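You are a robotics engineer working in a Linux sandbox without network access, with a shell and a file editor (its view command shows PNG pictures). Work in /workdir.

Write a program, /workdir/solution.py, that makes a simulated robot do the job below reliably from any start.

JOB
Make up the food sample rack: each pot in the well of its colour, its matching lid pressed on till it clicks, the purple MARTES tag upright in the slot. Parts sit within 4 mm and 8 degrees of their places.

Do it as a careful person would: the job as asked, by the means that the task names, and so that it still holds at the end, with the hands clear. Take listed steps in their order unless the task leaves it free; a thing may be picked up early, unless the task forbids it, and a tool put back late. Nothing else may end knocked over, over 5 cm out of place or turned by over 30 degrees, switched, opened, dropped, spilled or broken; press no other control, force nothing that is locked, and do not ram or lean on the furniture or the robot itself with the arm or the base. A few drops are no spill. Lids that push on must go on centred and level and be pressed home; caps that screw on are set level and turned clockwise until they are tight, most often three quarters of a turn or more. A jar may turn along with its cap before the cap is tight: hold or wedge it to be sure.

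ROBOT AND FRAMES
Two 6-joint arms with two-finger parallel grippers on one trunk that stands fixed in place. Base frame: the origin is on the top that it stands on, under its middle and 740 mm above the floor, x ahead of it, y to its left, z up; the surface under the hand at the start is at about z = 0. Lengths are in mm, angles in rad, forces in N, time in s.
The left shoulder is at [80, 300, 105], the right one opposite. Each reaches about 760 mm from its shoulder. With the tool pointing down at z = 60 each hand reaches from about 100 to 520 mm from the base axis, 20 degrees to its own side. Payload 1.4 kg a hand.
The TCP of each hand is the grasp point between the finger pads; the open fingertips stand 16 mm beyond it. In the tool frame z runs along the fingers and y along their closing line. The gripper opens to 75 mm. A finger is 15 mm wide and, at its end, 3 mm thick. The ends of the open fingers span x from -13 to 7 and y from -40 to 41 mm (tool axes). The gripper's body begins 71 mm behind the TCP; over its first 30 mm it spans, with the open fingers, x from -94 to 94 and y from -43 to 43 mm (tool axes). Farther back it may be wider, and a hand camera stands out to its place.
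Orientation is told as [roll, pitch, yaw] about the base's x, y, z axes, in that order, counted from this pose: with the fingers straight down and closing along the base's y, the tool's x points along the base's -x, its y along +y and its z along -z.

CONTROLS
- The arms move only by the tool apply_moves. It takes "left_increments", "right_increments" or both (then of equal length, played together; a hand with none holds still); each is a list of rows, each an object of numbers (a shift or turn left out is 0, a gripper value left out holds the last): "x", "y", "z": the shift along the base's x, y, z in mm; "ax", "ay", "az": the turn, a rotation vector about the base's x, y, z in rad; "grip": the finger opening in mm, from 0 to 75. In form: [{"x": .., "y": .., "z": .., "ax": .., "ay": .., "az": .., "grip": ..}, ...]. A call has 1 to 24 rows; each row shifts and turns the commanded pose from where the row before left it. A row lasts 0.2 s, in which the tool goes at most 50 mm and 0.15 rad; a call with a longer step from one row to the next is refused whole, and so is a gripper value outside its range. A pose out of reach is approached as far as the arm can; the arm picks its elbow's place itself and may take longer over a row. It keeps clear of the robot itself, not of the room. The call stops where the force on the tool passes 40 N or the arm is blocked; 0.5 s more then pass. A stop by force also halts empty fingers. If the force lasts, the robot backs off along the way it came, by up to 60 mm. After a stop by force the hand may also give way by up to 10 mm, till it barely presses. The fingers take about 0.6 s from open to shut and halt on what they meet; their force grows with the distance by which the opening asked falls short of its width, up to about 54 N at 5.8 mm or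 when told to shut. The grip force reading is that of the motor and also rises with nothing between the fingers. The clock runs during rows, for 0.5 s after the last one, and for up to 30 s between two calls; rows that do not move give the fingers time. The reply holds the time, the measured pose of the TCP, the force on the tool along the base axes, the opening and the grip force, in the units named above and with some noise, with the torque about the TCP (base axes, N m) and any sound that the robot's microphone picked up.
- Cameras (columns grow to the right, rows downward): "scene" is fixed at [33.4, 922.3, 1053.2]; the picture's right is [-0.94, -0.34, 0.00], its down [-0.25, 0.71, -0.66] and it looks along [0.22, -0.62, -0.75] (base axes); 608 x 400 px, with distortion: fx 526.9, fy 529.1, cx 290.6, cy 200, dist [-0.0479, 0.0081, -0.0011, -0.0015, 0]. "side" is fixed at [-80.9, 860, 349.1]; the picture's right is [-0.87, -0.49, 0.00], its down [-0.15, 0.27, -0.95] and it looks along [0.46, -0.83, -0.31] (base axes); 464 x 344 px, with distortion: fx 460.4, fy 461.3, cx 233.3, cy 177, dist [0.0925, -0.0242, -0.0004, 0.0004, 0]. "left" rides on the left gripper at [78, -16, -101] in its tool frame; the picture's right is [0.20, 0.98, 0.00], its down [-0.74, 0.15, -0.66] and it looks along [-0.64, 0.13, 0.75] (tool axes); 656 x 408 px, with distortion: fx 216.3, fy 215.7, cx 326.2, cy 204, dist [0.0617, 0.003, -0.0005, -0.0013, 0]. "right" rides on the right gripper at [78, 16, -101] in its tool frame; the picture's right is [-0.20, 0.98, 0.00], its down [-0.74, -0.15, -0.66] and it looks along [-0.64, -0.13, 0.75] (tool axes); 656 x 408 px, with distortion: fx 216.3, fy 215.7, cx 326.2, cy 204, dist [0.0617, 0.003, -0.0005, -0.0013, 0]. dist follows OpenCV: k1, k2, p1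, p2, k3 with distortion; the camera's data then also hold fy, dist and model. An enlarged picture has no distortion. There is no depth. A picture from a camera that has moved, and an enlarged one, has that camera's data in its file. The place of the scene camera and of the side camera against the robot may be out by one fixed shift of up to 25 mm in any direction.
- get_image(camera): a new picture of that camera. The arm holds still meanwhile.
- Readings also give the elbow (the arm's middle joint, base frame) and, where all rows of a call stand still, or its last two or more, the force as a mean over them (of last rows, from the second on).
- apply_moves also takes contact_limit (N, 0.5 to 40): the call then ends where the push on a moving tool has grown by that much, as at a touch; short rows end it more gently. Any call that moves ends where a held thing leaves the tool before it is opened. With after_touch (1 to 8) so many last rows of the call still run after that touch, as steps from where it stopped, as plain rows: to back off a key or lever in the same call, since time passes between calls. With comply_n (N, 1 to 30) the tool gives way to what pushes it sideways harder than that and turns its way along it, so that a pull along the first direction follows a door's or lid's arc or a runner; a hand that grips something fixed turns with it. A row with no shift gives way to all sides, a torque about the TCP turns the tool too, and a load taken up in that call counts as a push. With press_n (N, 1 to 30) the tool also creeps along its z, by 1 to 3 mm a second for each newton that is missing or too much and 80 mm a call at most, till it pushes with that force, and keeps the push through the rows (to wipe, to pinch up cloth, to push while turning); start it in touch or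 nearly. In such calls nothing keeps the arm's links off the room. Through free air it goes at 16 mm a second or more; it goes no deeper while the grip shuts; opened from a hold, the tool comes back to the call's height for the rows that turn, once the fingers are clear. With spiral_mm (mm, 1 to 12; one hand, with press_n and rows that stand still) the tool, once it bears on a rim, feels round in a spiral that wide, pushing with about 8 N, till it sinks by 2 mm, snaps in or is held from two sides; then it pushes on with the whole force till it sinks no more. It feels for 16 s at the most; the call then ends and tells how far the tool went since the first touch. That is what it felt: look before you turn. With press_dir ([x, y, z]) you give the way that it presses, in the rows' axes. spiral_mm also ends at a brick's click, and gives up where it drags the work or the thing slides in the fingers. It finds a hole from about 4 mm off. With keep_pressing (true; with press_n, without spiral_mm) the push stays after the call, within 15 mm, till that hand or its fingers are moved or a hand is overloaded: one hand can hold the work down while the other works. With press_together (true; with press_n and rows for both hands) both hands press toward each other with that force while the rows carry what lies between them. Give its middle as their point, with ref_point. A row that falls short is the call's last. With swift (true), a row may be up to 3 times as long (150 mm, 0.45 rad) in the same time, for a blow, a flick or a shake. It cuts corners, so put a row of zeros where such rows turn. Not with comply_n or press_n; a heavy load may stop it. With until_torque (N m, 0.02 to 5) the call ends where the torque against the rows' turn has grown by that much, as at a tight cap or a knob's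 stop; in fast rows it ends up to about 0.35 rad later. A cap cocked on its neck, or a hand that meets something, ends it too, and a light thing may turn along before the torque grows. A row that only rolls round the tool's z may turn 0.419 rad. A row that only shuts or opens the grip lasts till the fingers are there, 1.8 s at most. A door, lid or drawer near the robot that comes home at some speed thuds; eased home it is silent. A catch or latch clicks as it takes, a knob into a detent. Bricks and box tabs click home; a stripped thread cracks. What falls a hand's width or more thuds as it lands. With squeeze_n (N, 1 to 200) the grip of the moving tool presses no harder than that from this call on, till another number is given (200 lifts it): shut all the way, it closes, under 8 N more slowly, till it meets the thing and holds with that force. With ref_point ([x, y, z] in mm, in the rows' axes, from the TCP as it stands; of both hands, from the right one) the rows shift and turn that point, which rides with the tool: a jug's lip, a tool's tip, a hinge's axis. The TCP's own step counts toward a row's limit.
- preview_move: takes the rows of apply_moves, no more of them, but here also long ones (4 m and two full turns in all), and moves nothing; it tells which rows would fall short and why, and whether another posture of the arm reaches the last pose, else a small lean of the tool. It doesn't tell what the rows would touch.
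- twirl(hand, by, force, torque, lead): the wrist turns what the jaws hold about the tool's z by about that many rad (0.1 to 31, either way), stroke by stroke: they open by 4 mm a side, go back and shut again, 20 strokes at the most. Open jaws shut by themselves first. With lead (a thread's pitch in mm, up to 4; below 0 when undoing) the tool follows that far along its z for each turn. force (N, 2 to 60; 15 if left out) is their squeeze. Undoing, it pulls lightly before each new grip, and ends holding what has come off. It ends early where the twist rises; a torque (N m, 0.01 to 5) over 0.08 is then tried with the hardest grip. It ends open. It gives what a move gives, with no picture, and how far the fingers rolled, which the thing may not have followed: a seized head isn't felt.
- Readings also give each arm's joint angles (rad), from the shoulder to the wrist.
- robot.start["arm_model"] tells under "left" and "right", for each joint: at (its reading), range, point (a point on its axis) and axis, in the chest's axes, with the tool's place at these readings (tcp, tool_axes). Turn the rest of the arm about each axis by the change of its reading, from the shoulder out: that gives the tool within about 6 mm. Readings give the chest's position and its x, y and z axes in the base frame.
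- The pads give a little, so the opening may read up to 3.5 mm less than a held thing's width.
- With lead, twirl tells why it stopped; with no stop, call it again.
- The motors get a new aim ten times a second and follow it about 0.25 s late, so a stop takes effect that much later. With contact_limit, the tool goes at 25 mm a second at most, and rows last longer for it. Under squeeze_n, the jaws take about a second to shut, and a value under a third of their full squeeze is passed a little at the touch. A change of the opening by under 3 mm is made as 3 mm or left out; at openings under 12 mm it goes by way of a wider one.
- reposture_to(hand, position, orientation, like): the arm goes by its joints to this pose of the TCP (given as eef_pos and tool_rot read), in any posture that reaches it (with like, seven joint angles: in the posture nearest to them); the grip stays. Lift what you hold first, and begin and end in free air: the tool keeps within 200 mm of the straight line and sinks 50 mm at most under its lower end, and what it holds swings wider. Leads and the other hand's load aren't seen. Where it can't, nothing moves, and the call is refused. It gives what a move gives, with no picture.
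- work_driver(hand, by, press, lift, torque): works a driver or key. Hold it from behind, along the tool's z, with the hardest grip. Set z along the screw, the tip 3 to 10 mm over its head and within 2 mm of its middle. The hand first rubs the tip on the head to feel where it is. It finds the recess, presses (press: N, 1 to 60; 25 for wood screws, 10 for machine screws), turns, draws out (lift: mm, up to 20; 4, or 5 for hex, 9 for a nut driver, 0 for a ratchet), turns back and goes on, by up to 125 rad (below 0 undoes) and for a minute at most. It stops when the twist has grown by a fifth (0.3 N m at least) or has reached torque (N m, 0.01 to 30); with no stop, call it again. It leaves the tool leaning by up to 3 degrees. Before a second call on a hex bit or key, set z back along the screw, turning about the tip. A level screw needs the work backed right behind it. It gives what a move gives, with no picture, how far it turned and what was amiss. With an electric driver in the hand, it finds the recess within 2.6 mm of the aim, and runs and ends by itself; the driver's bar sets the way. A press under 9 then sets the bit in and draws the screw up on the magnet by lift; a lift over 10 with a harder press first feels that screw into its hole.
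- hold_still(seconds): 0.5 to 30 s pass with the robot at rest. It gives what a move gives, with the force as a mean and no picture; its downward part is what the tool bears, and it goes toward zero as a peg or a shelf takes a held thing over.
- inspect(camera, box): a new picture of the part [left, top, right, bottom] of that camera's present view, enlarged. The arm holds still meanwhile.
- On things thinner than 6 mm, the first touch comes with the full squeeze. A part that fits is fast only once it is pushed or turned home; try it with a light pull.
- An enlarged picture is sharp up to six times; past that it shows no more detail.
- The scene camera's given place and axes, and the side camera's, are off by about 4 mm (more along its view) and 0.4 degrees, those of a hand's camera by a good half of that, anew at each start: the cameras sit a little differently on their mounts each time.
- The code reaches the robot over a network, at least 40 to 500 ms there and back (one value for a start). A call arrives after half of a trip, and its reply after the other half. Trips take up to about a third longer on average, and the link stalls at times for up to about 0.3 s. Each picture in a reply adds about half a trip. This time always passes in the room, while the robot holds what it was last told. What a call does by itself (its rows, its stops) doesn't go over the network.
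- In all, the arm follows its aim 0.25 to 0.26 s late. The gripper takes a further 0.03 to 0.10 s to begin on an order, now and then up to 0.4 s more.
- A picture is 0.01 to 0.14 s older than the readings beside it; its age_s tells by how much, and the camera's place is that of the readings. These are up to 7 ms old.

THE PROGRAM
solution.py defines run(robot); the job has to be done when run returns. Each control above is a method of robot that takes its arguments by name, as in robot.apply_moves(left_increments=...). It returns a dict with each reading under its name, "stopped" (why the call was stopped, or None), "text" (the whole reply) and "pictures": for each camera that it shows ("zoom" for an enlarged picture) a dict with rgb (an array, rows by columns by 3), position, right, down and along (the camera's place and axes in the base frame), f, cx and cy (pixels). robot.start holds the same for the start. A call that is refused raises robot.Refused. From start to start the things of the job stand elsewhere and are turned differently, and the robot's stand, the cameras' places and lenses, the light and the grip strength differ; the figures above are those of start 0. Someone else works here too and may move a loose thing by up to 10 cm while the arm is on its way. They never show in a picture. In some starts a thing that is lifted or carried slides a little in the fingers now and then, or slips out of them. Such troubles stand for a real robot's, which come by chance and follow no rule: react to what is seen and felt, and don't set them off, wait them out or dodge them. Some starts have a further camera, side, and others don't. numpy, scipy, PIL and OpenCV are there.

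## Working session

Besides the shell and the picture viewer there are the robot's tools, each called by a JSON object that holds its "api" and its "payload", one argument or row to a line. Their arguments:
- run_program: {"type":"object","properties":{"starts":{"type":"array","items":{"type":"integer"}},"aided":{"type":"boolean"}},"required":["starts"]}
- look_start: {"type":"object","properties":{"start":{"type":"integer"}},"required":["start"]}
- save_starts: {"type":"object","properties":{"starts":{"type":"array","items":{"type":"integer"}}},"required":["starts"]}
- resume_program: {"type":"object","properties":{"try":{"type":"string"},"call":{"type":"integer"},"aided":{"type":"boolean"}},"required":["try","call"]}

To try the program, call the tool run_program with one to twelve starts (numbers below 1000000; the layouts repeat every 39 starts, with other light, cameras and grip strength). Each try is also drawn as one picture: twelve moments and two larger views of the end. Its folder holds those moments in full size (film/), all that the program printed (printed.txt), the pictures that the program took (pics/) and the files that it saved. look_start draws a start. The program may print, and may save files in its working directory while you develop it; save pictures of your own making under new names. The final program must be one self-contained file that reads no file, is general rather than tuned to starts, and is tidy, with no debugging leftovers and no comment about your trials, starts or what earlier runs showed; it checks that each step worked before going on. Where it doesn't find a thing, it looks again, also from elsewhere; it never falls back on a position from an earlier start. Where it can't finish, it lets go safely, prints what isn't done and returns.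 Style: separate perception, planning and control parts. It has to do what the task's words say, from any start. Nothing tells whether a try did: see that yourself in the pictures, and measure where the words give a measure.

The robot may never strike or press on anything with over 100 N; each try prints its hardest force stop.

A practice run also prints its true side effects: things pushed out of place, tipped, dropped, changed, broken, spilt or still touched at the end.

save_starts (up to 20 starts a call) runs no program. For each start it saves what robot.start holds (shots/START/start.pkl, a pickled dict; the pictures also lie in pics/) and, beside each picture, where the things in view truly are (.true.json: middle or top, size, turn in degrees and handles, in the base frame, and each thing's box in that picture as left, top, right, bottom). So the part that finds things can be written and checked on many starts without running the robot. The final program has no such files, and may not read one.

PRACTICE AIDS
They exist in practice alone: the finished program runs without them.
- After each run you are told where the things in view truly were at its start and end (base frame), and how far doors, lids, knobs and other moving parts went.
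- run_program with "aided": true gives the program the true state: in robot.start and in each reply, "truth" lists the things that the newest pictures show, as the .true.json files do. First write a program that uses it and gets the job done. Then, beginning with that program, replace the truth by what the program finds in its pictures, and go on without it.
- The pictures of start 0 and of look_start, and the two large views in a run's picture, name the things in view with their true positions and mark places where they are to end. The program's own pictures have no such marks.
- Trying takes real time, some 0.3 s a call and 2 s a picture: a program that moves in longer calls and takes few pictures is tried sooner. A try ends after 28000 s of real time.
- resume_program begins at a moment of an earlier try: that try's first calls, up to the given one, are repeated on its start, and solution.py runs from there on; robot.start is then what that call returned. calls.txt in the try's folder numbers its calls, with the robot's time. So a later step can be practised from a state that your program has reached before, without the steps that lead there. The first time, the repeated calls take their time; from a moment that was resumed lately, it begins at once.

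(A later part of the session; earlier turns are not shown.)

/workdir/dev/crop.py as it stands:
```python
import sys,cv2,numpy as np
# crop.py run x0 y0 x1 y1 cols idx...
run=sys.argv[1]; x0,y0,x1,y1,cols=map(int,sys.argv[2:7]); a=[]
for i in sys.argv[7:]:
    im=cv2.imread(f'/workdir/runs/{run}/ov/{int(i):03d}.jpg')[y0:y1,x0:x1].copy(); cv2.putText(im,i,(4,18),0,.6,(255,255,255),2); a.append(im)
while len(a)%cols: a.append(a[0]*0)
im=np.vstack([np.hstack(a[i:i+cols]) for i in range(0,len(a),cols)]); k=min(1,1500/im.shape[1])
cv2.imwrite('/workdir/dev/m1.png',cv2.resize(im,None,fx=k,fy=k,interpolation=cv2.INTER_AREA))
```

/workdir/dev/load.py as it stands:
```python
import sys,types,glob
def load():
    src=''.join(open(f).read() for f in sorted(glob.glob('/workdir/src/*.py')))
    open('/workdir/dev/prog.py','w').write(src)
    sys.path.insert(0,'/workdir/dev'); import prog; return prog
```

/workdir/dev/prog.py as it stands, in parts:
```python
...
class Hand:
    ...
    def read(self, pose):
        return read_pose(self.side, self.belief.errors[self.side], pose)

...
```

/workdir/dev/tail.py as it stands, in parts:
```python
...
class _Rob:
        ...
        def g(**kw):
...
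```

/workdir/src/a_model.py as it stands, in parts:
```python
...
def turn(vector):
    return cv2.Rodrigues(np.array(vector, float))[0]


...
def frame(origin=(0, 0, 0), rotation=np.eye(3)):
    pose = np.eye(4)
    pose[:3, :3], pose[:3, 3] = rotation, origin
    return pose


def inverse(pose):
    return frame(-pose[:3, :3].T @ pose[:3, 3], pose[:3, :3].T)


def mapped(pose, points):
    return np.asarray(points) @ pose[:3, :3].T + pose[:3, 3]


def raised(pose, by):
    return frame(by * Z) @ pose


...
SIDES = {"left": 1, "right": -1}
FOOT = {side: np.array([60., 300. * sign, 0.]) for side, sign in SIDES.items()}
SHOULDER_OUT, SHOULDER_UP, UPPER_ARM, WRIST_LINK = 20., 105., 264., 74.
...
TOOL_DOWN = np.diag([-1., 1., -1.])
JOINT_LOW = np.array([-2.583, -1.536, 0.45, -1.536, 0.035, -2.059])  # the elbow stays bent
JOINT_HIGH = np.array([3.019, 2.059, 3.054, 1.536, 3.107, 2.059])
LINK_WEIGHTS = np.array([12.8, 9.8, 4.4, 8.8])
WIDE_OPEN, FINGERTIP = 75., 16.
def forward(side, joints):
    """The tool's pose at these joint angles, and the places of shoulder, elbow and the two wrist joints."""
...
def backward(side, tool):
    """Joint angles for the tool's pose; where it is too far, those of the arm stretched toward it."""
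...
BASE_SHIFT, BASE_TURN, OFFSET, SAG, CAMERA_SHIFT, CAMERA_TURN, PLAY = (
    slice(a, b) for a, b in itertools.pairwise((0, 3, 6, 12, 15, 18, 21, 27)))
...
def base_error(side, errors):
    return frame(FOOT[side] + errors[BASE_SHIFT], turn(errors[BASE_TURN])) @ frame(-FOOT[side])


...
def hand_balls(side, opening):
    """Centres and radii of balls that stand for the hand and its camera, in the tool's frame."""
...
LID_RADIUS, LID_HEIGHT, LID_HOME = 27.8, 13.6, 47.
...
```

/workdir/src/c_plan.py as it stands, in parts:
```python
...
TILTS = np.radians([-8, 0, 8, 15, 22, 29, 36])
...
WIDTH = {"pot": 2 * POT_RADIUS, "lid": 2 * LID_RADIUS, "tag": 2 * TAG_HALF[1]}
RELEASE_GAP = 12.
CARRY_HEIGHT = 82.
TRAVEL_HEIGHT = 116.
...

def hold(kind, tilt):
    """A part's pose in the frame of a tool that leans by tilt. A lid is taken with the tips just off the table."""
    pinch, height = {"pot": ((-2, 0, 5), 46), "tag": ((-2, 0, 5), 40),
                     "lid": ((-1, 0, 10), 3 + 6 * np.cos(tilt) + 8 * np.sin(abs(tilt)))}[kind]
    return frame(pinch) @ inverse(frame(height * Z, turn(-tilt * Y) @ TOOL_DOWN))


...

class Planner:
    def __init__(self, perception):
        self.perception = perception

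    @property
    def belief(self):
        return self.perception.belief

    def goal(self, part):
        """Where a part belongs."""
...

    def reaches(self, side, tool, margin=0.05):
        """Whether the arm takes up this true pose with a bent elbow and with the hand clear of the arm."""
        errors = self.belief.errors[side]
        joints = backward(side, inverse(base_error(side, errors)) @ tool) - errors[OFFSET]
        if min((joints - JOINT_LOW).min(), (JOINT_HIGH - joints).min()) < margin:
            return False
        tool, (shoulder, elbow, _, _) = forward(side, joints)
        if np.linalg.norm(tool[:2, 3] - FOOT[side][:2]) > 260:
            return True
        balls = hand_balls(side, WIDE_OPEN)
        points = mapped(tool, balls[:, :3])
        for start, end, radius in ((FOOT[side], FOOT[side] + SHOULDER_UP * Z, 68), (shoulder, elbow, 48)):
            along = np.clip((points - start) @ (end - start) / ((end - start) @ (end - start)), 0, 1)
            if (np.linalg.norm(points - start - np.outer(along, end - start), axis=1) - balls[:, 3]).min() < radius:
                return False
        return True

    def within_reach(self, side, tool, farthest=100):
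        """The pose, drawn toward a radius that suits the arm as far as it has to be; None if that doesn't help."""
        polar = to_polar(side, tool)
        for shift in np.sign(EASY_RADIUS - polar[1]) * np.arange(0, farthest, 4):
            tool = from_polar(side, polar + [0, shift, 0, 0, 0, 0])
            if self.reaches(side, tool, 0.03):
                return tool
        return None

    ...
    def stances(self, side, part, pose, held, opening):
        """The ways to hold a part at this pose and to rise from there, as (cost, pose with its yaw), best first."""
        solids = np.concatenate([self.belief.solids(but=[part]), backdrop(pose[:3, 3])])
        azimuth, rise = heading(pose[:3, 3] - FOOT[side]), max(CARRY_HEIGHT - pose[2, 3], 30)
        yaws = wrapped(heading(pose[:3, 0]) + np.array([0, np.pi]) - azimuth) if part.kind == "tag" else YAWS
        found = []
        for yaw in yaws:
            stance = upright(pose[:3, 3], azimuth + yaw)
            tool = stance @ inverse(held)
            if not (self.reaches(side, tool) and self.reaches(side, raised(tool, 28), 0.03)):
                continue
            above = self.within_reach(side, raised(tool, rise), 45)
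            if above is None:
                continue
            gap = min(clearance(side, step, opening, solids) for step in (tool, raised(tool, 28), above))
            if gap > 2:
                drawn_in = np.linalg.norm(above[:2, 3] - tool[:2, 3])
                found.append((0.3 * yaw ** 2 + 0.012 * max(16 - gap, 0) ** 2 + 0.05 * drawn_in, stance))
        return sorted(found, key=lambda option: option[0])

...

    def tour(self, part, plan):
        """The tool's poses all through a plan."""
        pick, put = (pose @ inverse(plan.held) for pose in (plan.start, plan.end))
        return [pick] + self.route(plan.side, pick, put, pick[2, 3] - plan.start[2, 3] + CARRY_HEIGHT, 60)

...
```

```bash
cd /workdir && python3 - <<'E'
import pickle,glob,json
s=pickle.load(open(sorted(glob.glob('shots/*/start.pkl'))[0],'rb'))
for j in s['arm_model']['left']['joints'] if 'joints' in s['arm_model']['left'] else s['arm_model']['left']: print(j)
E
cat dev/t2.py; cat dev/dbg.py; ls shots | wc -l; python3 -c "
import json;d=json.load(open('shots/1/pics/000_scene.true.json'));print(json.dumps(d)[:900])"
```

```text
at
range
point
axis
slides
tcp
tool_axes
import sys,pickle,time,json; sys.path.insert(0,'/workdir/dev')
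from load import load; P=load(); import numpy as np,dbg
def world(st):
    truth=json.load(open(f'/workdir/shots/{st}/pics/000_scene.true.json'))['things']
    import glob
    for f in glob.glob(f'/workdir/shots/{st}/pics/*.true.json'):
        for t in json.load(open(f))['things']:
            if not any(t['centre']==u['centre'] and t['name']==u['name'] for u in truth): truth.append(t)
    per=P.Perception(); b=per.belief; cols=list(P.WELLS); np.random.default_rng(st).shuffle(cols)
    for t in truth:
        n=t['name'].split(); T=P.frame((*t['centre'][:2],6 if n[-1]=='tag' else 0),P.turn(np.radians(t['yaw']+90*(n[-1]=='tag'))*P.Z))
        if t['name']=='sample rack': th=P.RACK
        elif t['name']=='sample lid': th=P.Thing('lid',cols.pop())
        elif n[-1]=='sample': th=P.Thing('pot',dbg.FOODN[n[0]])
        elif n[-1]=='tag': th=P.Thing('tag',{'tuesday':'purple','thursday':'pink','monday':'teal'}[n[0]])
        else: continue
        b.put(th,T,[1]*6)
    return per
if __name__=='__main__':
  for st in eval(sys.argv[1]):
    per=world(st); pl=P.Planner(per); b=per.belief; out=[]; t0=time.time()
    for th in [*P.POTS,*P.LIDS,P.TAG]:
        s=''
        if th not in b.poses: out.append('-'); continue
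        for k in range(3):
            plan=next(pl.plans(th),None)
            if plan is None: s+='NONE'; break
            a,c=[np.degrees(P.to_polar(plan.side,x)) for x in(plan.start@P.inverse(plan.held),plan.end@P.inverse(plan.held))]
            s+=f'{plan.side[0]}{-a[4]:.0f}/{a[3]:.0f}/{c[3]:.0f}'
            b.put(th,plan.end,[1]*6)
            if plan.end[2,3]>1: break
            s+='>'
        out.append(s)
    print(st,f'{time.time()-t0:.0f}s',' '.join(out),flush=True)
import cv2,numpy as np
def draw(P,view,belief,supports=None,k=2):
    im=cv2.resize(np.clip(view.rgb,0,255).astype(np.uint8)[::-1,::-1,::-1],None,fx=k,fy=k,interpolation=cv2.INTER_CUBIC)
    fit=P.EdgeFit(view,belief); tool,cam=belief.frames(view); f=lambda u:tuple(np.int32((view.size-1-u+.5)*k))
    for t in belief.poses:
        if belief.holders.get(t,view.side)!=view.side: continue
        px,n,pa,lev,sh=fit.outline(belief,t,tool,cam)
        if not len(px): continue
        m=view.find_edges(px,n,pa,2.5)
        for u,mm in zip(px,m): cv2.circle(im,f(u),1,(0,255,0) if abs(mm)<1 else (255,0,255),-1)
        s=(supports or {}).get(t)
        if s: cv2.putText(im,f'{t.kind[0]}{t.colour[0]} {s.matched:.2f}',f(px.mean(0)),0,.45,(0,0,0),1)
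    return im
FOODN={'meat':'red','lentil':'orange','custard':'yellow','spinach':'green','fish':'blue'}
def errors(P,belief,truth):
    "errors of the map against the truth, after aligning the racks"
    T={}; lids=[]
    for t in truth:
        n=t['name'].split()
        if t['name']=='sample rack': rack=P.frame((*t['centre'][:2],0),P.turn(np.radians(t['yaw'])*P.Z))
        elif t['name']=='sample lid': lids.append(np.array(t['centre']))
        elif n[-1]=='sample': T[P.Thing('pot',FOODN[n[0]])]=np.array(t['centre'])
        elif n[-1]=='tag': T[P.Thing('tag',{'tuesday':'purple','thursday':'pink','monday':'teal'}[n[0]])]=np.array(t['centre'])
    A=rack@P.inverse(belief.poses[P.RACK]) if P.RACK in belief.poses else np.eye(4); out={}
    for t,p in belief.poses.items():
        if t==P.RACK or t in belief.holders: continue
        c=P.mapped(A@p,[0,0,{'pot':29,'lid':7,'tag':26}[t.kind]])
        g=min(lids,key=lambda l:np.linalg.norm(l-c)) if t.kind=='lid' else T.get(t)
        if g is not None: out[t]=c-g
    return out
39
{"time_s": 0.0, "things": [{"name": "sample rack", "centre": [356.0, 51.0, 22.0], "size": [250.0, 166.0, 44.0], "yaw": -94.0, "tilt": 0, "foot_top_z": [0.0, 44.0], "box": [266, 171, 351, 238]}, {"name": "lentil sample", "centre": [432.0, 389.0, 29.0], "size": [49.0, 49.0, 58.0], "yaw": 178.0, "tilt": 0, "foot_top_z": [0.0, 58.0], "box": [247, 137, 261, 157]}, {"name": "fish sample", "centre": [283.0, 381.0, 29.0], "size": [49.0, 49.0, 58.0], "yaw": 171.0, "tilt": 0, "foot_top_z": [0.0, 58.0], "box": [219, 157, 234, 177]}, {"name": "meat sample", "centre": [234.0, 251.0, 29.0], "size": [49.0, 49.0, 58.0], "yaw": -14.0, "tilt": 0, "foot_top_z": [0.0, 58.0], "box": [234, 181, 250, 202]}, {"name": "spinach sample", "centre": [195.0, 26.0, 29.0], "size":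 [49.0, 49.0, 58.0], "yaw": -161.0, "tilt": 0, "foot_top_z": [0.0, 58.0], "box": [274, 219, 290, 242]}, {"name": "custard sample", "centre": 
```

```bash
cd /workdir && python3 - <<'E'
import pickle,glob,json
s=pickle.load(open('shots/0/start.pkl','rb'))
print(s['arm_model']['left']['range'])
import numpy as np
out=[]
for st in range(39):
    T=json.load(open(f'shots/{st}/pics/000_scene.true.json'))['things']
    r=[t['yaw'] for t in T if t['name']=='sample rack']; g=[t['yaw'] for t in T if t['name'].endswith(' tag')]
    out.append((st,r[:1],g[:1]))
print(' '.join(f"{a}:{b}{c}" for a,b,c in out))
E
```

```text
[[-2.58309, 3.01942], [-1.53589, 2.05949], [0.0, 0.0], [0.03491, 3.05433], [-1.53589, 1.53589], [0.03491, 3.10669], [-2.05949, 2.05949]]
0:[16.0][-84.0] 1:[-94.0][-88.0] 2:[-90.0][-87.0] 3:[-91.0][-89.0] 4:[175.0][-102.0] 5:[5.0][-94.0] 6:[61.0][-105.0] 7:[147.0][-90.0] 8:[-179.0][-81.0] 9:[-103.0][-91.0] 10:[-14.0][-83.0] 11:[-91.0][-89.0] 12:[-91.0][-88.0] 13:[-9.0][-89.0] 14:[97.0][-86.0] 15:[-129.0][-107.0] 16:[-94.0][-90.0] 17:[-174.0][-90.0] 18:[-169.0][-102.0] 19:[-6.0][-88.0] 20:[-13.0][-80.0] 21:[114.0][-96.0] 22:[-1.0][-97.0] 23:[6.0][-90.0] 24:[103.0][-92.0] 25:[-167.0][-86.0] 26:[90.0][-93.0] 27:[-89.0][-89.0] 28:[88.0][-86.0] 29:[-4.0][-85.0] 30:[81.0][-91.0] 31:[42.0][-106.0] 32:[-88.0][-95.0] 33:[173.0][-93.0] 34:[-88.0][-90.0] 35:[89.0][-104.0] 36:[-12.0][-102.0] 37:[-169.0][-94.0] 38:[1.0][-94.0]
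```

```bash
cd /workdir && python3 - <<'E'
import pickle,numpy as np
for st in range(39):
    s=pickle.load(open(f'shots/{st}/start.pkl','rb'))
    print(st,{k:np.round(v['position']).astype(int).tolist() for k,v in s['pictures'].items() if k in('scene','side')},end='; ')
E
ls runs/012_start1/pics | tail -5; ls runs/012_start1/ov | tail -3
```

```text
0 {'scene': [33, 922, 1053], 'side': [-81, 860, 349]}; 1 {'scene': [-605, -748, 1296], 'side': [-437, 2015, 503]}; 2 {'scene': [-804, -1311, 1379], 'side': [75, 1218, 585]}; 3 {'scene': [-187, 766, 1107], 'side': [-1553, -1894, 1028]}; 4 {'scene': [-287, 729, 1048], 'side': [-814, 1098, 775]}; 5 {'scene': [-462, 799, 1393], 'side': [-133, -800, 471]}; 6 {'scene': [-436, 800, 1402], 'side': [-810, -1220, 658]}; 7 {'scene': [650, -536, 835], 'side': [34, -1615, 503]}; 8 {'scene': [-271, -963, 1329], 'side': [-857, 1156, 694]}; 9 {'scene': [-37, 822, 1174], 'side': [-30, 1268, 475]}; 10 {'scene': [371, 1598, 972], 'side': [-476, 1050, 543]}; 11 {'scene': [-184, 579, 1181], 'side': [-592, 788, 545]}; 12 {'scene': [-497, -700, 949], 'side': [-351, 1071, 406]}; 13 {'scene': [-395, 788, 868], 'side': [-1538, -1871, 992]}; 14 {'scene': [14, 631, 912], 'side': [-610, 997, 436]}; 15 {'scene': [451, -690, 921], 'side': [-182, -1715, 491]}; 16 {'scene': [-309, -760, 618], 'side': [145, -1059, 401]}; 17 {'scene': [-351, 847, 1323], 'side': [-228, -651, 366]}; 18 {'scene': [-397, 927, 795], 'side': [52, -820, 315]}; 19 {'scene': [226, -1231, 1521], 'side': [-191, -950, 495]}; 20 {'scene': [-373, 728, 822], 'side': [32, -1299, 463]}; 21 {'scene': [-183, -526, 662], 'side': [-585, 1374, 568]}; 22 {'scene': [33, -622, 1224], 'side': [-415, -962, 462]}; 23 {'scene': [-155, -419, 853], 'side': [212, -906, 347]}; 24 {'scene': [-413, -1240, 1092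], 'side': [-1130, 1487, 561]}; 25 {'scene': [15, 1128, 803], 'side': [-575, -743, 691]}; 26 {'scene': [-351, -772, 850], 'side': [-614, 1280, 517]}; 27 {'scene': [-434, -701, 1531], 'side': [-476, 722, 502]}; 28 {'scene': [-351, 597, 1172], 'side': [-304, 1136, 656]}; 29 {'scene': [-697, -1050, 1071], 'side': [-1106, -1656, 577]}; 30 {'scene': [-64, -651, 689], 'side': [33, 180, 996]}; 31 {'scene': [583, 417, 867], 'side': [-392, 823, 518]}; 32 {'scene': [-265, 991, 1420], 'side': [-388, -878, 461]}; 33 {'scene': [-16, 594, 1154], 'side': [-182, -776, 497]}; 34 {'scene': [-415, -623, 1048], 'side': [-451, -534, 373]}; 35 {'scene': [-166, 819, 1460], 'side': [169, 788, 346]}; 36 {'scene': [7, 790, 1131], 'side': [-764, 1220, 554]}; 37 {'scene': [-174, 988, 1366], 'side': [-536, 829, 392]}; 38 {'scene': [512, 912, 690], 'side': [-472, 745, 457]}; 501_left.png
503_left.json
503_left.png
508_left.json
508_left.png
121.pkl
122.jpg
122.pkl
```

```bash
cd /workdir && python3 - <<'E'
import re
def sub(f,a,b):
    s=open(f).read(); assert s.count(a)==1,(f,a,s.count(a)); open(f,'w').write(s.replace(a,b))
sub('src/a_model.py','JOINT_LOW = np.array([-2.583, -1.536, 0.45, -1.536, 0.035, -2.059])  # the elbow stays bent\n','JOINT_LOW = np.array([-2.583, -1.536, 0.035, -1.536, 0.035, -2.059])\n')
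sub('src/a_model.py','LINK_WEIGHTS =','ELBOW_BENT = 0.45\nLINK_WEIGHTS =')
f='src/c_plan.py'
sub(f,'''    def reaches(self, side, tool, margin=0.05):
        """Whether the arm takes up this true pose with a bent elbow and with the hand clear of the arm."""
        errors = self.belief.errors[side]
        joints = backward(side, inverse(base_error(side, errors)) @ tool) - errors[OFFSET]
        if min((joints - JOINT_LOW).min(), (JOINT_HIGH - joints).min()) < margin:
            return False
        tool, (shoulder, elbow, _, _) = forward(side, joints)
        if np.linalg.norm(tool[:2, 3] - FOOT[side][:2]) > 260:
            return True
        balls = hand_balls(side, WIDE_OPEN)
        points = mapped(tool, balls[:, :3])
        for start, end, radius in ((FOOT[side], FOOT[side] + SHOULDER_UP * Z, 68), (shoulder, elbow, 48)):
            along = np.clip((points - start) @ (end - start) / ((end - start) @ (end - start)), 0, 1)
            if (np.linalg.norm(points - start - np.outer(along, end - start), axis=1) - balls[:, 3]).min() < radius:
                return False
        return True
''','''    def reserve(self, side, tool):
        """How far the joints are from their limits at this true pose; negative if the arm can't take it up."""
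        errors = self.belief.errors[side]
        joints = backward(side, inverse(base_error(side, errors)) @ tool) - errors[OFFSET]
        reserve = min((joints - JOINT_LOW).min(), (JOINT_HIGH - joints).min(), joints[2] - ELBOW_BENT)
        return -1 if reserve > 0 and meets_itself(side, joints) else reserve
''')
sub(f,'''class Planner:
''','''def meets_itself(side, joints):
    """Whether the hand comes too near to the arm's foot or to the upper arm."""
    tool, (shoulder, elbow, _, _) = forward(side, joints)
    if np.linalg.norm(tool[:2, 3] - FOOT[side][:2]) > 260:
        return False
    balls = hand_balls(side, WIDE_OPEN)
    points = mapped(tool, balls[:, :3])
    for start, end, radius in ((FOOT[side], FOOT[side] + SHOULDER_UP * Z, 68), (shoulder, elbow, 48)):
        along = np.clip((points - start) @ (end - start) / ((end - start) @ (end - start)), 0, 1)
        if (np.linalg.norm(points - start - np.outer(along, end - start), axis=1) - balls[:, 3]).min() < radius:
            return True
    return False


class Planner:
''')
sub(f,'if self.reaches(side, tool, 0.03):\n                return tool','if self.reserve(side, tool) > 0.03:\n                return tool')
sub(f,'''            if not (self.reaches(side, tool) and self.reaches(side, raised(tool, 28), 0.03)):
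                continue
''','''            reserve = min(self.reserve(side, tool) - 0.02, self.reserve(side, raised(tool, 28)))
            if reserve < 0.03:
                continue
''')
sub(f,'''                found.append((0.3 * yaw ** 2 + 0.012 * max(16 - gap, 0) ** 2 + 0.05 * drawn_in, stance))
''','''                strain = 8 * max(0.3 - reserve, 0) ** 2 + 0.05 * drawn_in
                found.append((0.3 * yaw ** 2 + 0.012 * max(16 - gap, 0) ** 2 + strain, stance))
''')
sub(f,'''    def tour(self, part, plan):''','''    def press_poses(self, lid, side):
        """Hands and poses with the shut fingertips just over a lid's middle, best first; side is at hand."""
        options = []
        for other, tilt in itertools.product(SIDES, TILTS):
            held = frame((3, 0, FINGERTIP)) @ inverse(frame((LID_HEIGHT + PRESS_GAP) * Z, leaning(tilt)))
            for cost, stance in self.stances(other, lid, self.belief.poses[lid], held, 0)[:1]:
                options.append((cost + 3 * (tilt - 0.1) ** 2 + (other != side), other, stance @ inverse(held)))
        return [option[1:] for option in sorted(options, key=lambda option: option[0])]

    def tour(self, part, plan):''')
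sub(f,'''def hold(kind, tilt):''','''def leaning(tilt):
    return turn(-tilt * Y) @ TOOL_DOWN


def hold(kind, tilt):''')
sub(f,'inverse(frame(height * Z, turn(-tilt * Y) @ TOOL_DOWN))','inverse(frame(height * Z, leaning(tilt)))')
sub(f,'RELEASE_GAP = 12.\n','RELEASE_GAP, PRESS_GAP = 12., 10.\n')
E
python3 dev/t2.py 'range(39)' 2>&1 | cut -c1-150
```

```text
0 2s l8/-0/0 l8/-0/0 l8/0/-0 l15/0/0 l8/31/15 r8/-0/-0 r15/-0/-0 l22/-0/0 r8/0/-0 r8/0/-0 r29/-23/60
1 2s l8/0/0 l8/-0/-0 l15/15/-0 l8/-0/-0 l29/-0/-15 r29/-15/-0 r15/-0/-0 r15/0/15 l15/-0/-0 - l29/35/49
2 2s l8/-0/0 l8/-0/0 l15/31/-0 l8/-0/0 l8/0/-0 r36/0/-15 l8/-0/0 l15/0/-0 r29/0/0 r15/-0/0 r15/-17/-52
3 3s l8/-0/0 l8/-0/-0 l15/31/0 l8/-0/0 l15/-0/-0 l8/0/0 r15/0/0 r22/15/0 r22/-15/-0 r15/0/0 r22/-30/-48
4 2s l15/-0/-0 l8/0/15 l8/-0/-15 l8/0/-15 l8/-0/30 r8/-0/0 r8/-15/-15 r15/0/-0 r15/0/0 r15/0/-15 r29/-43/19
5 3s l8/0/-0 l8/0/15 l8/15/-0 l8/15/0 l8/0/30 r8/0/-0 r8/-0/0 r15/0/-0 r8/-0/-0 r8/0/-0 r15/-38/53
6 3s l8/-0/-0 l8/0/-15 r8/0/-0 l8/0/0 l15/-0/-15 r8/0/-0 r8/-15/0 r8/-0/-0 r15/0/-0 r8/-0/-0 r15/-25/-88
7 2s l22/0/-0 l15/-0/-0 l8/-0/-0 l29/0/0 l15/-0/15 r8/0/-0 r8/0/0 r8/0/-0 r-0/-45/-0 r8/0/0 r22/-21/-4
8 3s l15/0/0 l15/0/-15 l8/0/0 l8/0/-15 l15/-0/15 r8/-15/-0 r8/-0/0 r15/-0/0 r15/0/-0 l8/0/15 r29/-25/25
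9 2s l22/-0/0 l15/-0/-0 l22/0/0 l8/31/-0 l15/-0/-0 r15/-0/-0 r-0/-45/0 r8/-0/-0 r15/-0/15 r15/0/-0 r15/-34/-62
10 2s l8/0/0 l8/0/-0 l29/0/0 l8/-0/-0 l8/0/0 r15/-0/-0 r15/-0/-0 r29/-0/-15 r8/-15/-0 r8/-0/-0 l22/31/-61
11 3s l8/0/0 l8/-0/-0 l15/-0/0 l8/0/-0 l8/-0/0 l22/-0/0 l15/0/0 r15/0/0 r22/0/0 r15/-31/15 r29/-32/-48
12 2s l8/-0/-0 l15/0/-0 r22/-0/-0 l22/-0/0 l22/0/-0 r22/0/-0 r15/15/15 r22/0/-0 r15/-46/-0 r8/-0/0 r22/-15/-43
13 2s l22/-0/0 l-0/46/-0 l8/-0/0 l-0/46/0 l22/-0/0 r15/-0/-0 l8/0/0 r22/0/0 r8/0/0 r8/0/-0 r22/-27/39
14 3s l8/-0/-0 l8/31/0 l8/-0/-0 l8/0/0 l8/-0/-0 r8/-0/0 r8/0/-0 l15/0/-0 r8/0/-0 r15/0/0 r22/-24/-54
15 2s l29/0/-0 l36/-0/15 r22/0/-0 r15/-0/-0 l22/-0/-15 r36/0/15 r8/-0/-0 r8/15/-0 r8/0/15 r22/-0/-0 r15/-28/-68
16 3s l15/0/0 l15/31/0 r15/-0/15 l8/0/-15 l15/0/-15 r8/0/0 r8/-0/0 r8/-0/15 r8/-15/15 r8/-0/-15 r15/-8/-50
17 3s l29/0/-0 r15/0/0 l15/-0/-15 l15/0/-0 l15/-0/15 r8/0/0 r8/0/-0 r8/0/0 r15/-31/-0 r15/0/0 r15/-21/40
18 3s l15/30/0 l8/15/-0 l8/0/15 l15/0/-0 l8/0/-0 r8/-0/0 r8/-0/0 r8/-0/-15 r15/-0/0 r15/-0/0 l29/19/-3
19 3s l8/-0/0 r15/-0/-0 l29/0/0 r29/31/-31 r8/0/15 r-0/-15/-0 r22/-0/-0 r8/0/-0 r8/0/0 r8/0/15 r15/9/65
20 2s l8/-0/0 l36/-0/15 l8/0/-0 l15/-0/0 l8/-0/15 r15/-0/15 r8/0/-0 r8/-0/0 r8/-0/-0 r8/0/0 r15/6/39
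21 3s l8/31/-0 l8/-0/0 l8/-0/0 l8/0/-15 l15/-0/-15 l8/0/-0 r8/-15/-0 r15/0/15 r8/-0/0 r15/0/0 l22/26/70
22 3s l8/-0/-0 l8/-0/-0 l8/15/-0 l8/-0/-0 l8/0/15 r8/0/-0 r15/-0/-0 r15/0/0 r8/-0/0 r8/-15/-0 l15/23/-47
23 2s l8/0/-0 l8/-0/-0 l15/0/-0 l8/0/-0 l8/0/15 r8/0/-0 r15/-0/0 r22/0/-0 r22/-0/-0 r8/0/-0 r15/-15/54
24 2s l15/0/-0 l36/-0/0 l8/0/-0 l22/31/0 l29/0/0 r8/0/-15 r8/-0/0 r8/-0/-0 r8/-0/0 r8/0/0 r8/-3/-53
25 2s l29/-0/0 l8/31/-15 l8/15/-0 l8/0/-15 l22/0/15 r15/-0/0 r15/-15/0 r8/0/0 l29/-0/0 l8/0/-0 r29/-25/38
26 3s l8/-0/-0 l8/0/-0 l8/-0/0 l8/-0/0 l15/-0/-0 l15/-0/-0 r8/-0/0 r15/0/0 r15/0/0 r8/-0/-0 r29/-32/-60
27 3s l8/-0/0 l8/15/-0 l8/31/-0 l8/-0/31 l15/0/-0 l15/0/-0 l22/-30/-0 r15/0/-0 l-0/105/-15 l8/-0/-0 l-0/19/59
28 3s l8/0/0 l8/31/-15 l8/0/0 l8/-0/0 l8/0/-30 r8/0/-0 l15/-0/0 l8/-0/15 r15/0/-15 l8/15/-15 l15/40/13
29 3s l8/-0/0 l8/-0/-0 l15/0/0 l8/15/-0 l15/0/15 r8/0/15 r8/-0/-0 r15/-0/-15 r8/-0/0 r8/0/0 r15/-16/52
30 2s r15/0/0 l15/0/0 l8/31/-15 l36/-0/0 l29/0/-0 r8/-0/-0 r29/-0/-0 r8/-30/-0 r8/0/0 r8/0/-0 r15/-24/-48
31 2s r8/15/-0 r8/0/0 l15/0/0 r29/-0/-15 l36/-0/-0 r8/-30/-0 r36/-0/0 r8/0/0 r22/-0/0 r15/-0/-0 r15/-27/-73
32 2s l15/0/0 l8/0/0 l15/0/0 l8/-0/0 l15/-0/-0 r29/0/-0 r15/-0/15 r8/-0/15 r15/-31/-0 r15/0/0 l29/27/57
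33 2s l22/0/0 l36/0/-0 r8/0/15 l15/-0/0 l15/0/15 r8/-0/0 r8/0/0 r8/0/15 r-0/-45/15 r8/0/-15 r15/-10/12
34 3s l8/15/-0 l8/-0/-0 l8/-0/-0 l8/0/0 l15/-0/-0 r36/0/-0 r22/-0/-0 r15/0/15 l22/-0/0 l8/15/0 r15/-38/-56
35 3s l8/-0/-0 l8/0/-0 l8/-0/0 l15/31/15 l15/-0/0 r8/0/-0 r8/-0/-0 r8/15/-0 r8/-0/-0 r8/-15/-0 r15/-30/-61
36 3s l22/-0/-0 l8/-0/0 l8/-0/-0 l8/15/0 l8/0/15 r8/-0/-0 r22/0/-15 r15/-0/0 r8/0/0 r8/0/0 r29/-46/37
37 3s r8/15/0 r15/-0/-0 l8/-0/0 l8/15/-0 l15/0/15 r8/-30/0 r22/0/0 r8/-0/-0 r15/-0/15 r8/-0/-0 r15/-30/40
38 3s l8/0/0 l15/-0/-0 l15/0/0 l8/-0/-0 l8/0/-0 l8/0/0 l15/0/-0 l15/15/0 l15/0/-0 r29/-0/-15 l22/20/-68
```

```bash
cd /workdir && grep -E "^ v1(0[0-9]|1[0-9]|2[0-9]) " runs/012_start1/log.txt | cut -c1-130; python3 dev/crop.py 012_start1 256 150 1056 700 2 79 104 111 122
```

```text
 v100 r lgr:100  play [-3  0 -4 -7  0  0]
 v101 r lgr:88  play [ 4  2 -2 -5 -2  1]
 v102 r lgr:83  HELD [ 0.9  0.4 19.5] [-0.1 -0. ] play [0 0 0 0 0 0]
 v103 r rwh:92 por:86 pbl:62 pgr:72 pye:76 lor:53! lbl:42! lgr:89 tpu:100 tpi:97  HELD [ 0.8  0.4 19.9] [ 1.1 -0.6] play [-2  4  0
 v104 r rwh:93 por:85 pgr:75 pye:86 lor:56 lbl:48! lgr:85 tpu:100 tpi:97  HELD [ 0.7  0.4 20. ] [-0.3  0.1] play [  6   9   1 -12 
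 v105 r rwh:96 por:76 pbl:74 pgr:74 pye:82 lor:63 lbl:58 lgr:63 tpu:100 tpi:100  play [ 3  1  1 -3 -4  2]
 v106 r rwh:95 por:76 pbl:75 pgr:89 pye:78 lor:67 lbl:65 lgr:67 tpu:97 tpi:95 tte:69  play [11  3  1 -5 -3  1]
 v107 r rwh:86 pre:91 lre:57 lye:90 tpu:100  play [15 -5 -3 12 -7 -2]
 v108 r lye:96  play [ 9 -2  0  5 -4  1]
 v109 r lye:92  play [-4  1  4  3  1  0]
 v110 r lye:87  HELD [ 0.4  0.2 20.6] [ 0.  -0.1] play [0 0 0 0 0 0]
 v111 r rwh:92 pbl:86 pre:86 pye:79 lor:78 lbl:54! lre:64 lgr:74 lye:74 tpu:98 tte:79  HELD [ 0.6  0.3 20.4] [ 0.7 -0.4] play [-3 
 v112 r rwh:93 pre:86 pye:85 lor:69 lbl:55! lre:62 lgr:70 lye:100 tpu:100  HELD [ 0.5  0.3 20.4] [-0.1  0.2] play [ 2 -1 -2 -4 -1 
 v113 r rwh:90 por:81 pbl:76 pre:86 pye:100 lor:67 lbl:61 lre:67 lgr:57 lye:65 tpu:100 tpi:87 tte:71  play [-5  1  0 -4  0 -1]
 v114 r rwh:91 por:76 pbl:86 pre:86 pgr:72 pye:93 lor:72 lbl:72 lre:65 lgr:57 lye:71 tpu:100 tpi:65 tte:79  play [ 3 -2  0 -1  2  
 v115 l lor:71 tpu:92 tpi:92 tte:98  play [ 7 -2 -4 -5 -8  1]
 v116 l lor:61 lbl:75 tpu:100 tpi:92 tte:89  play [-5  3 -1 -6 -9  0]
 v117 l lbl:73 lre:87 tpu:90 tpi:100 tte:93  play [-1  5 -2 -4  6  2]
 v118 l lbl:81 lre:87 tpu:40! tpi:93 tte:81  HELD [18.5  0.  40.3] [-0. -0.] play [11  1 -2 -1  4  1]
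 v119 l rwh:87 pgr:82 pye:80 lor:72 lbl:76 lgr:64 lye:65 tpu:85 tpi:79 tte:83  HELD [19.3  0.2 44. ] [-0.3 -1.4] play [17  6  8  2
 v120 l rwh:91 pgr:86 pye:81 lor:72 lbl:86 lre:85 lgr:74 lye:65 tpu:89 tte:84  HELD [19.3  0.2 44. ] [-0.  0.] play [6 1 6 0 5 7]
 v121 l rwh:91 pgr:86 pye:78 lor:70 lbl:90 lre:95 lgr:81 lye:67 tpu:91 tte:89  HELD [19.1  0.2 44. ] [-0.1 -0.2] play [ 1  4  5 -3
 v122 l rwh:89 pbl:50! pgr:82 pye:77 lor:68 lbl:85 lre:66 lgr:85 lye:65 tpu:90 tte:90  play [19  2  5 -1  1  3]
```

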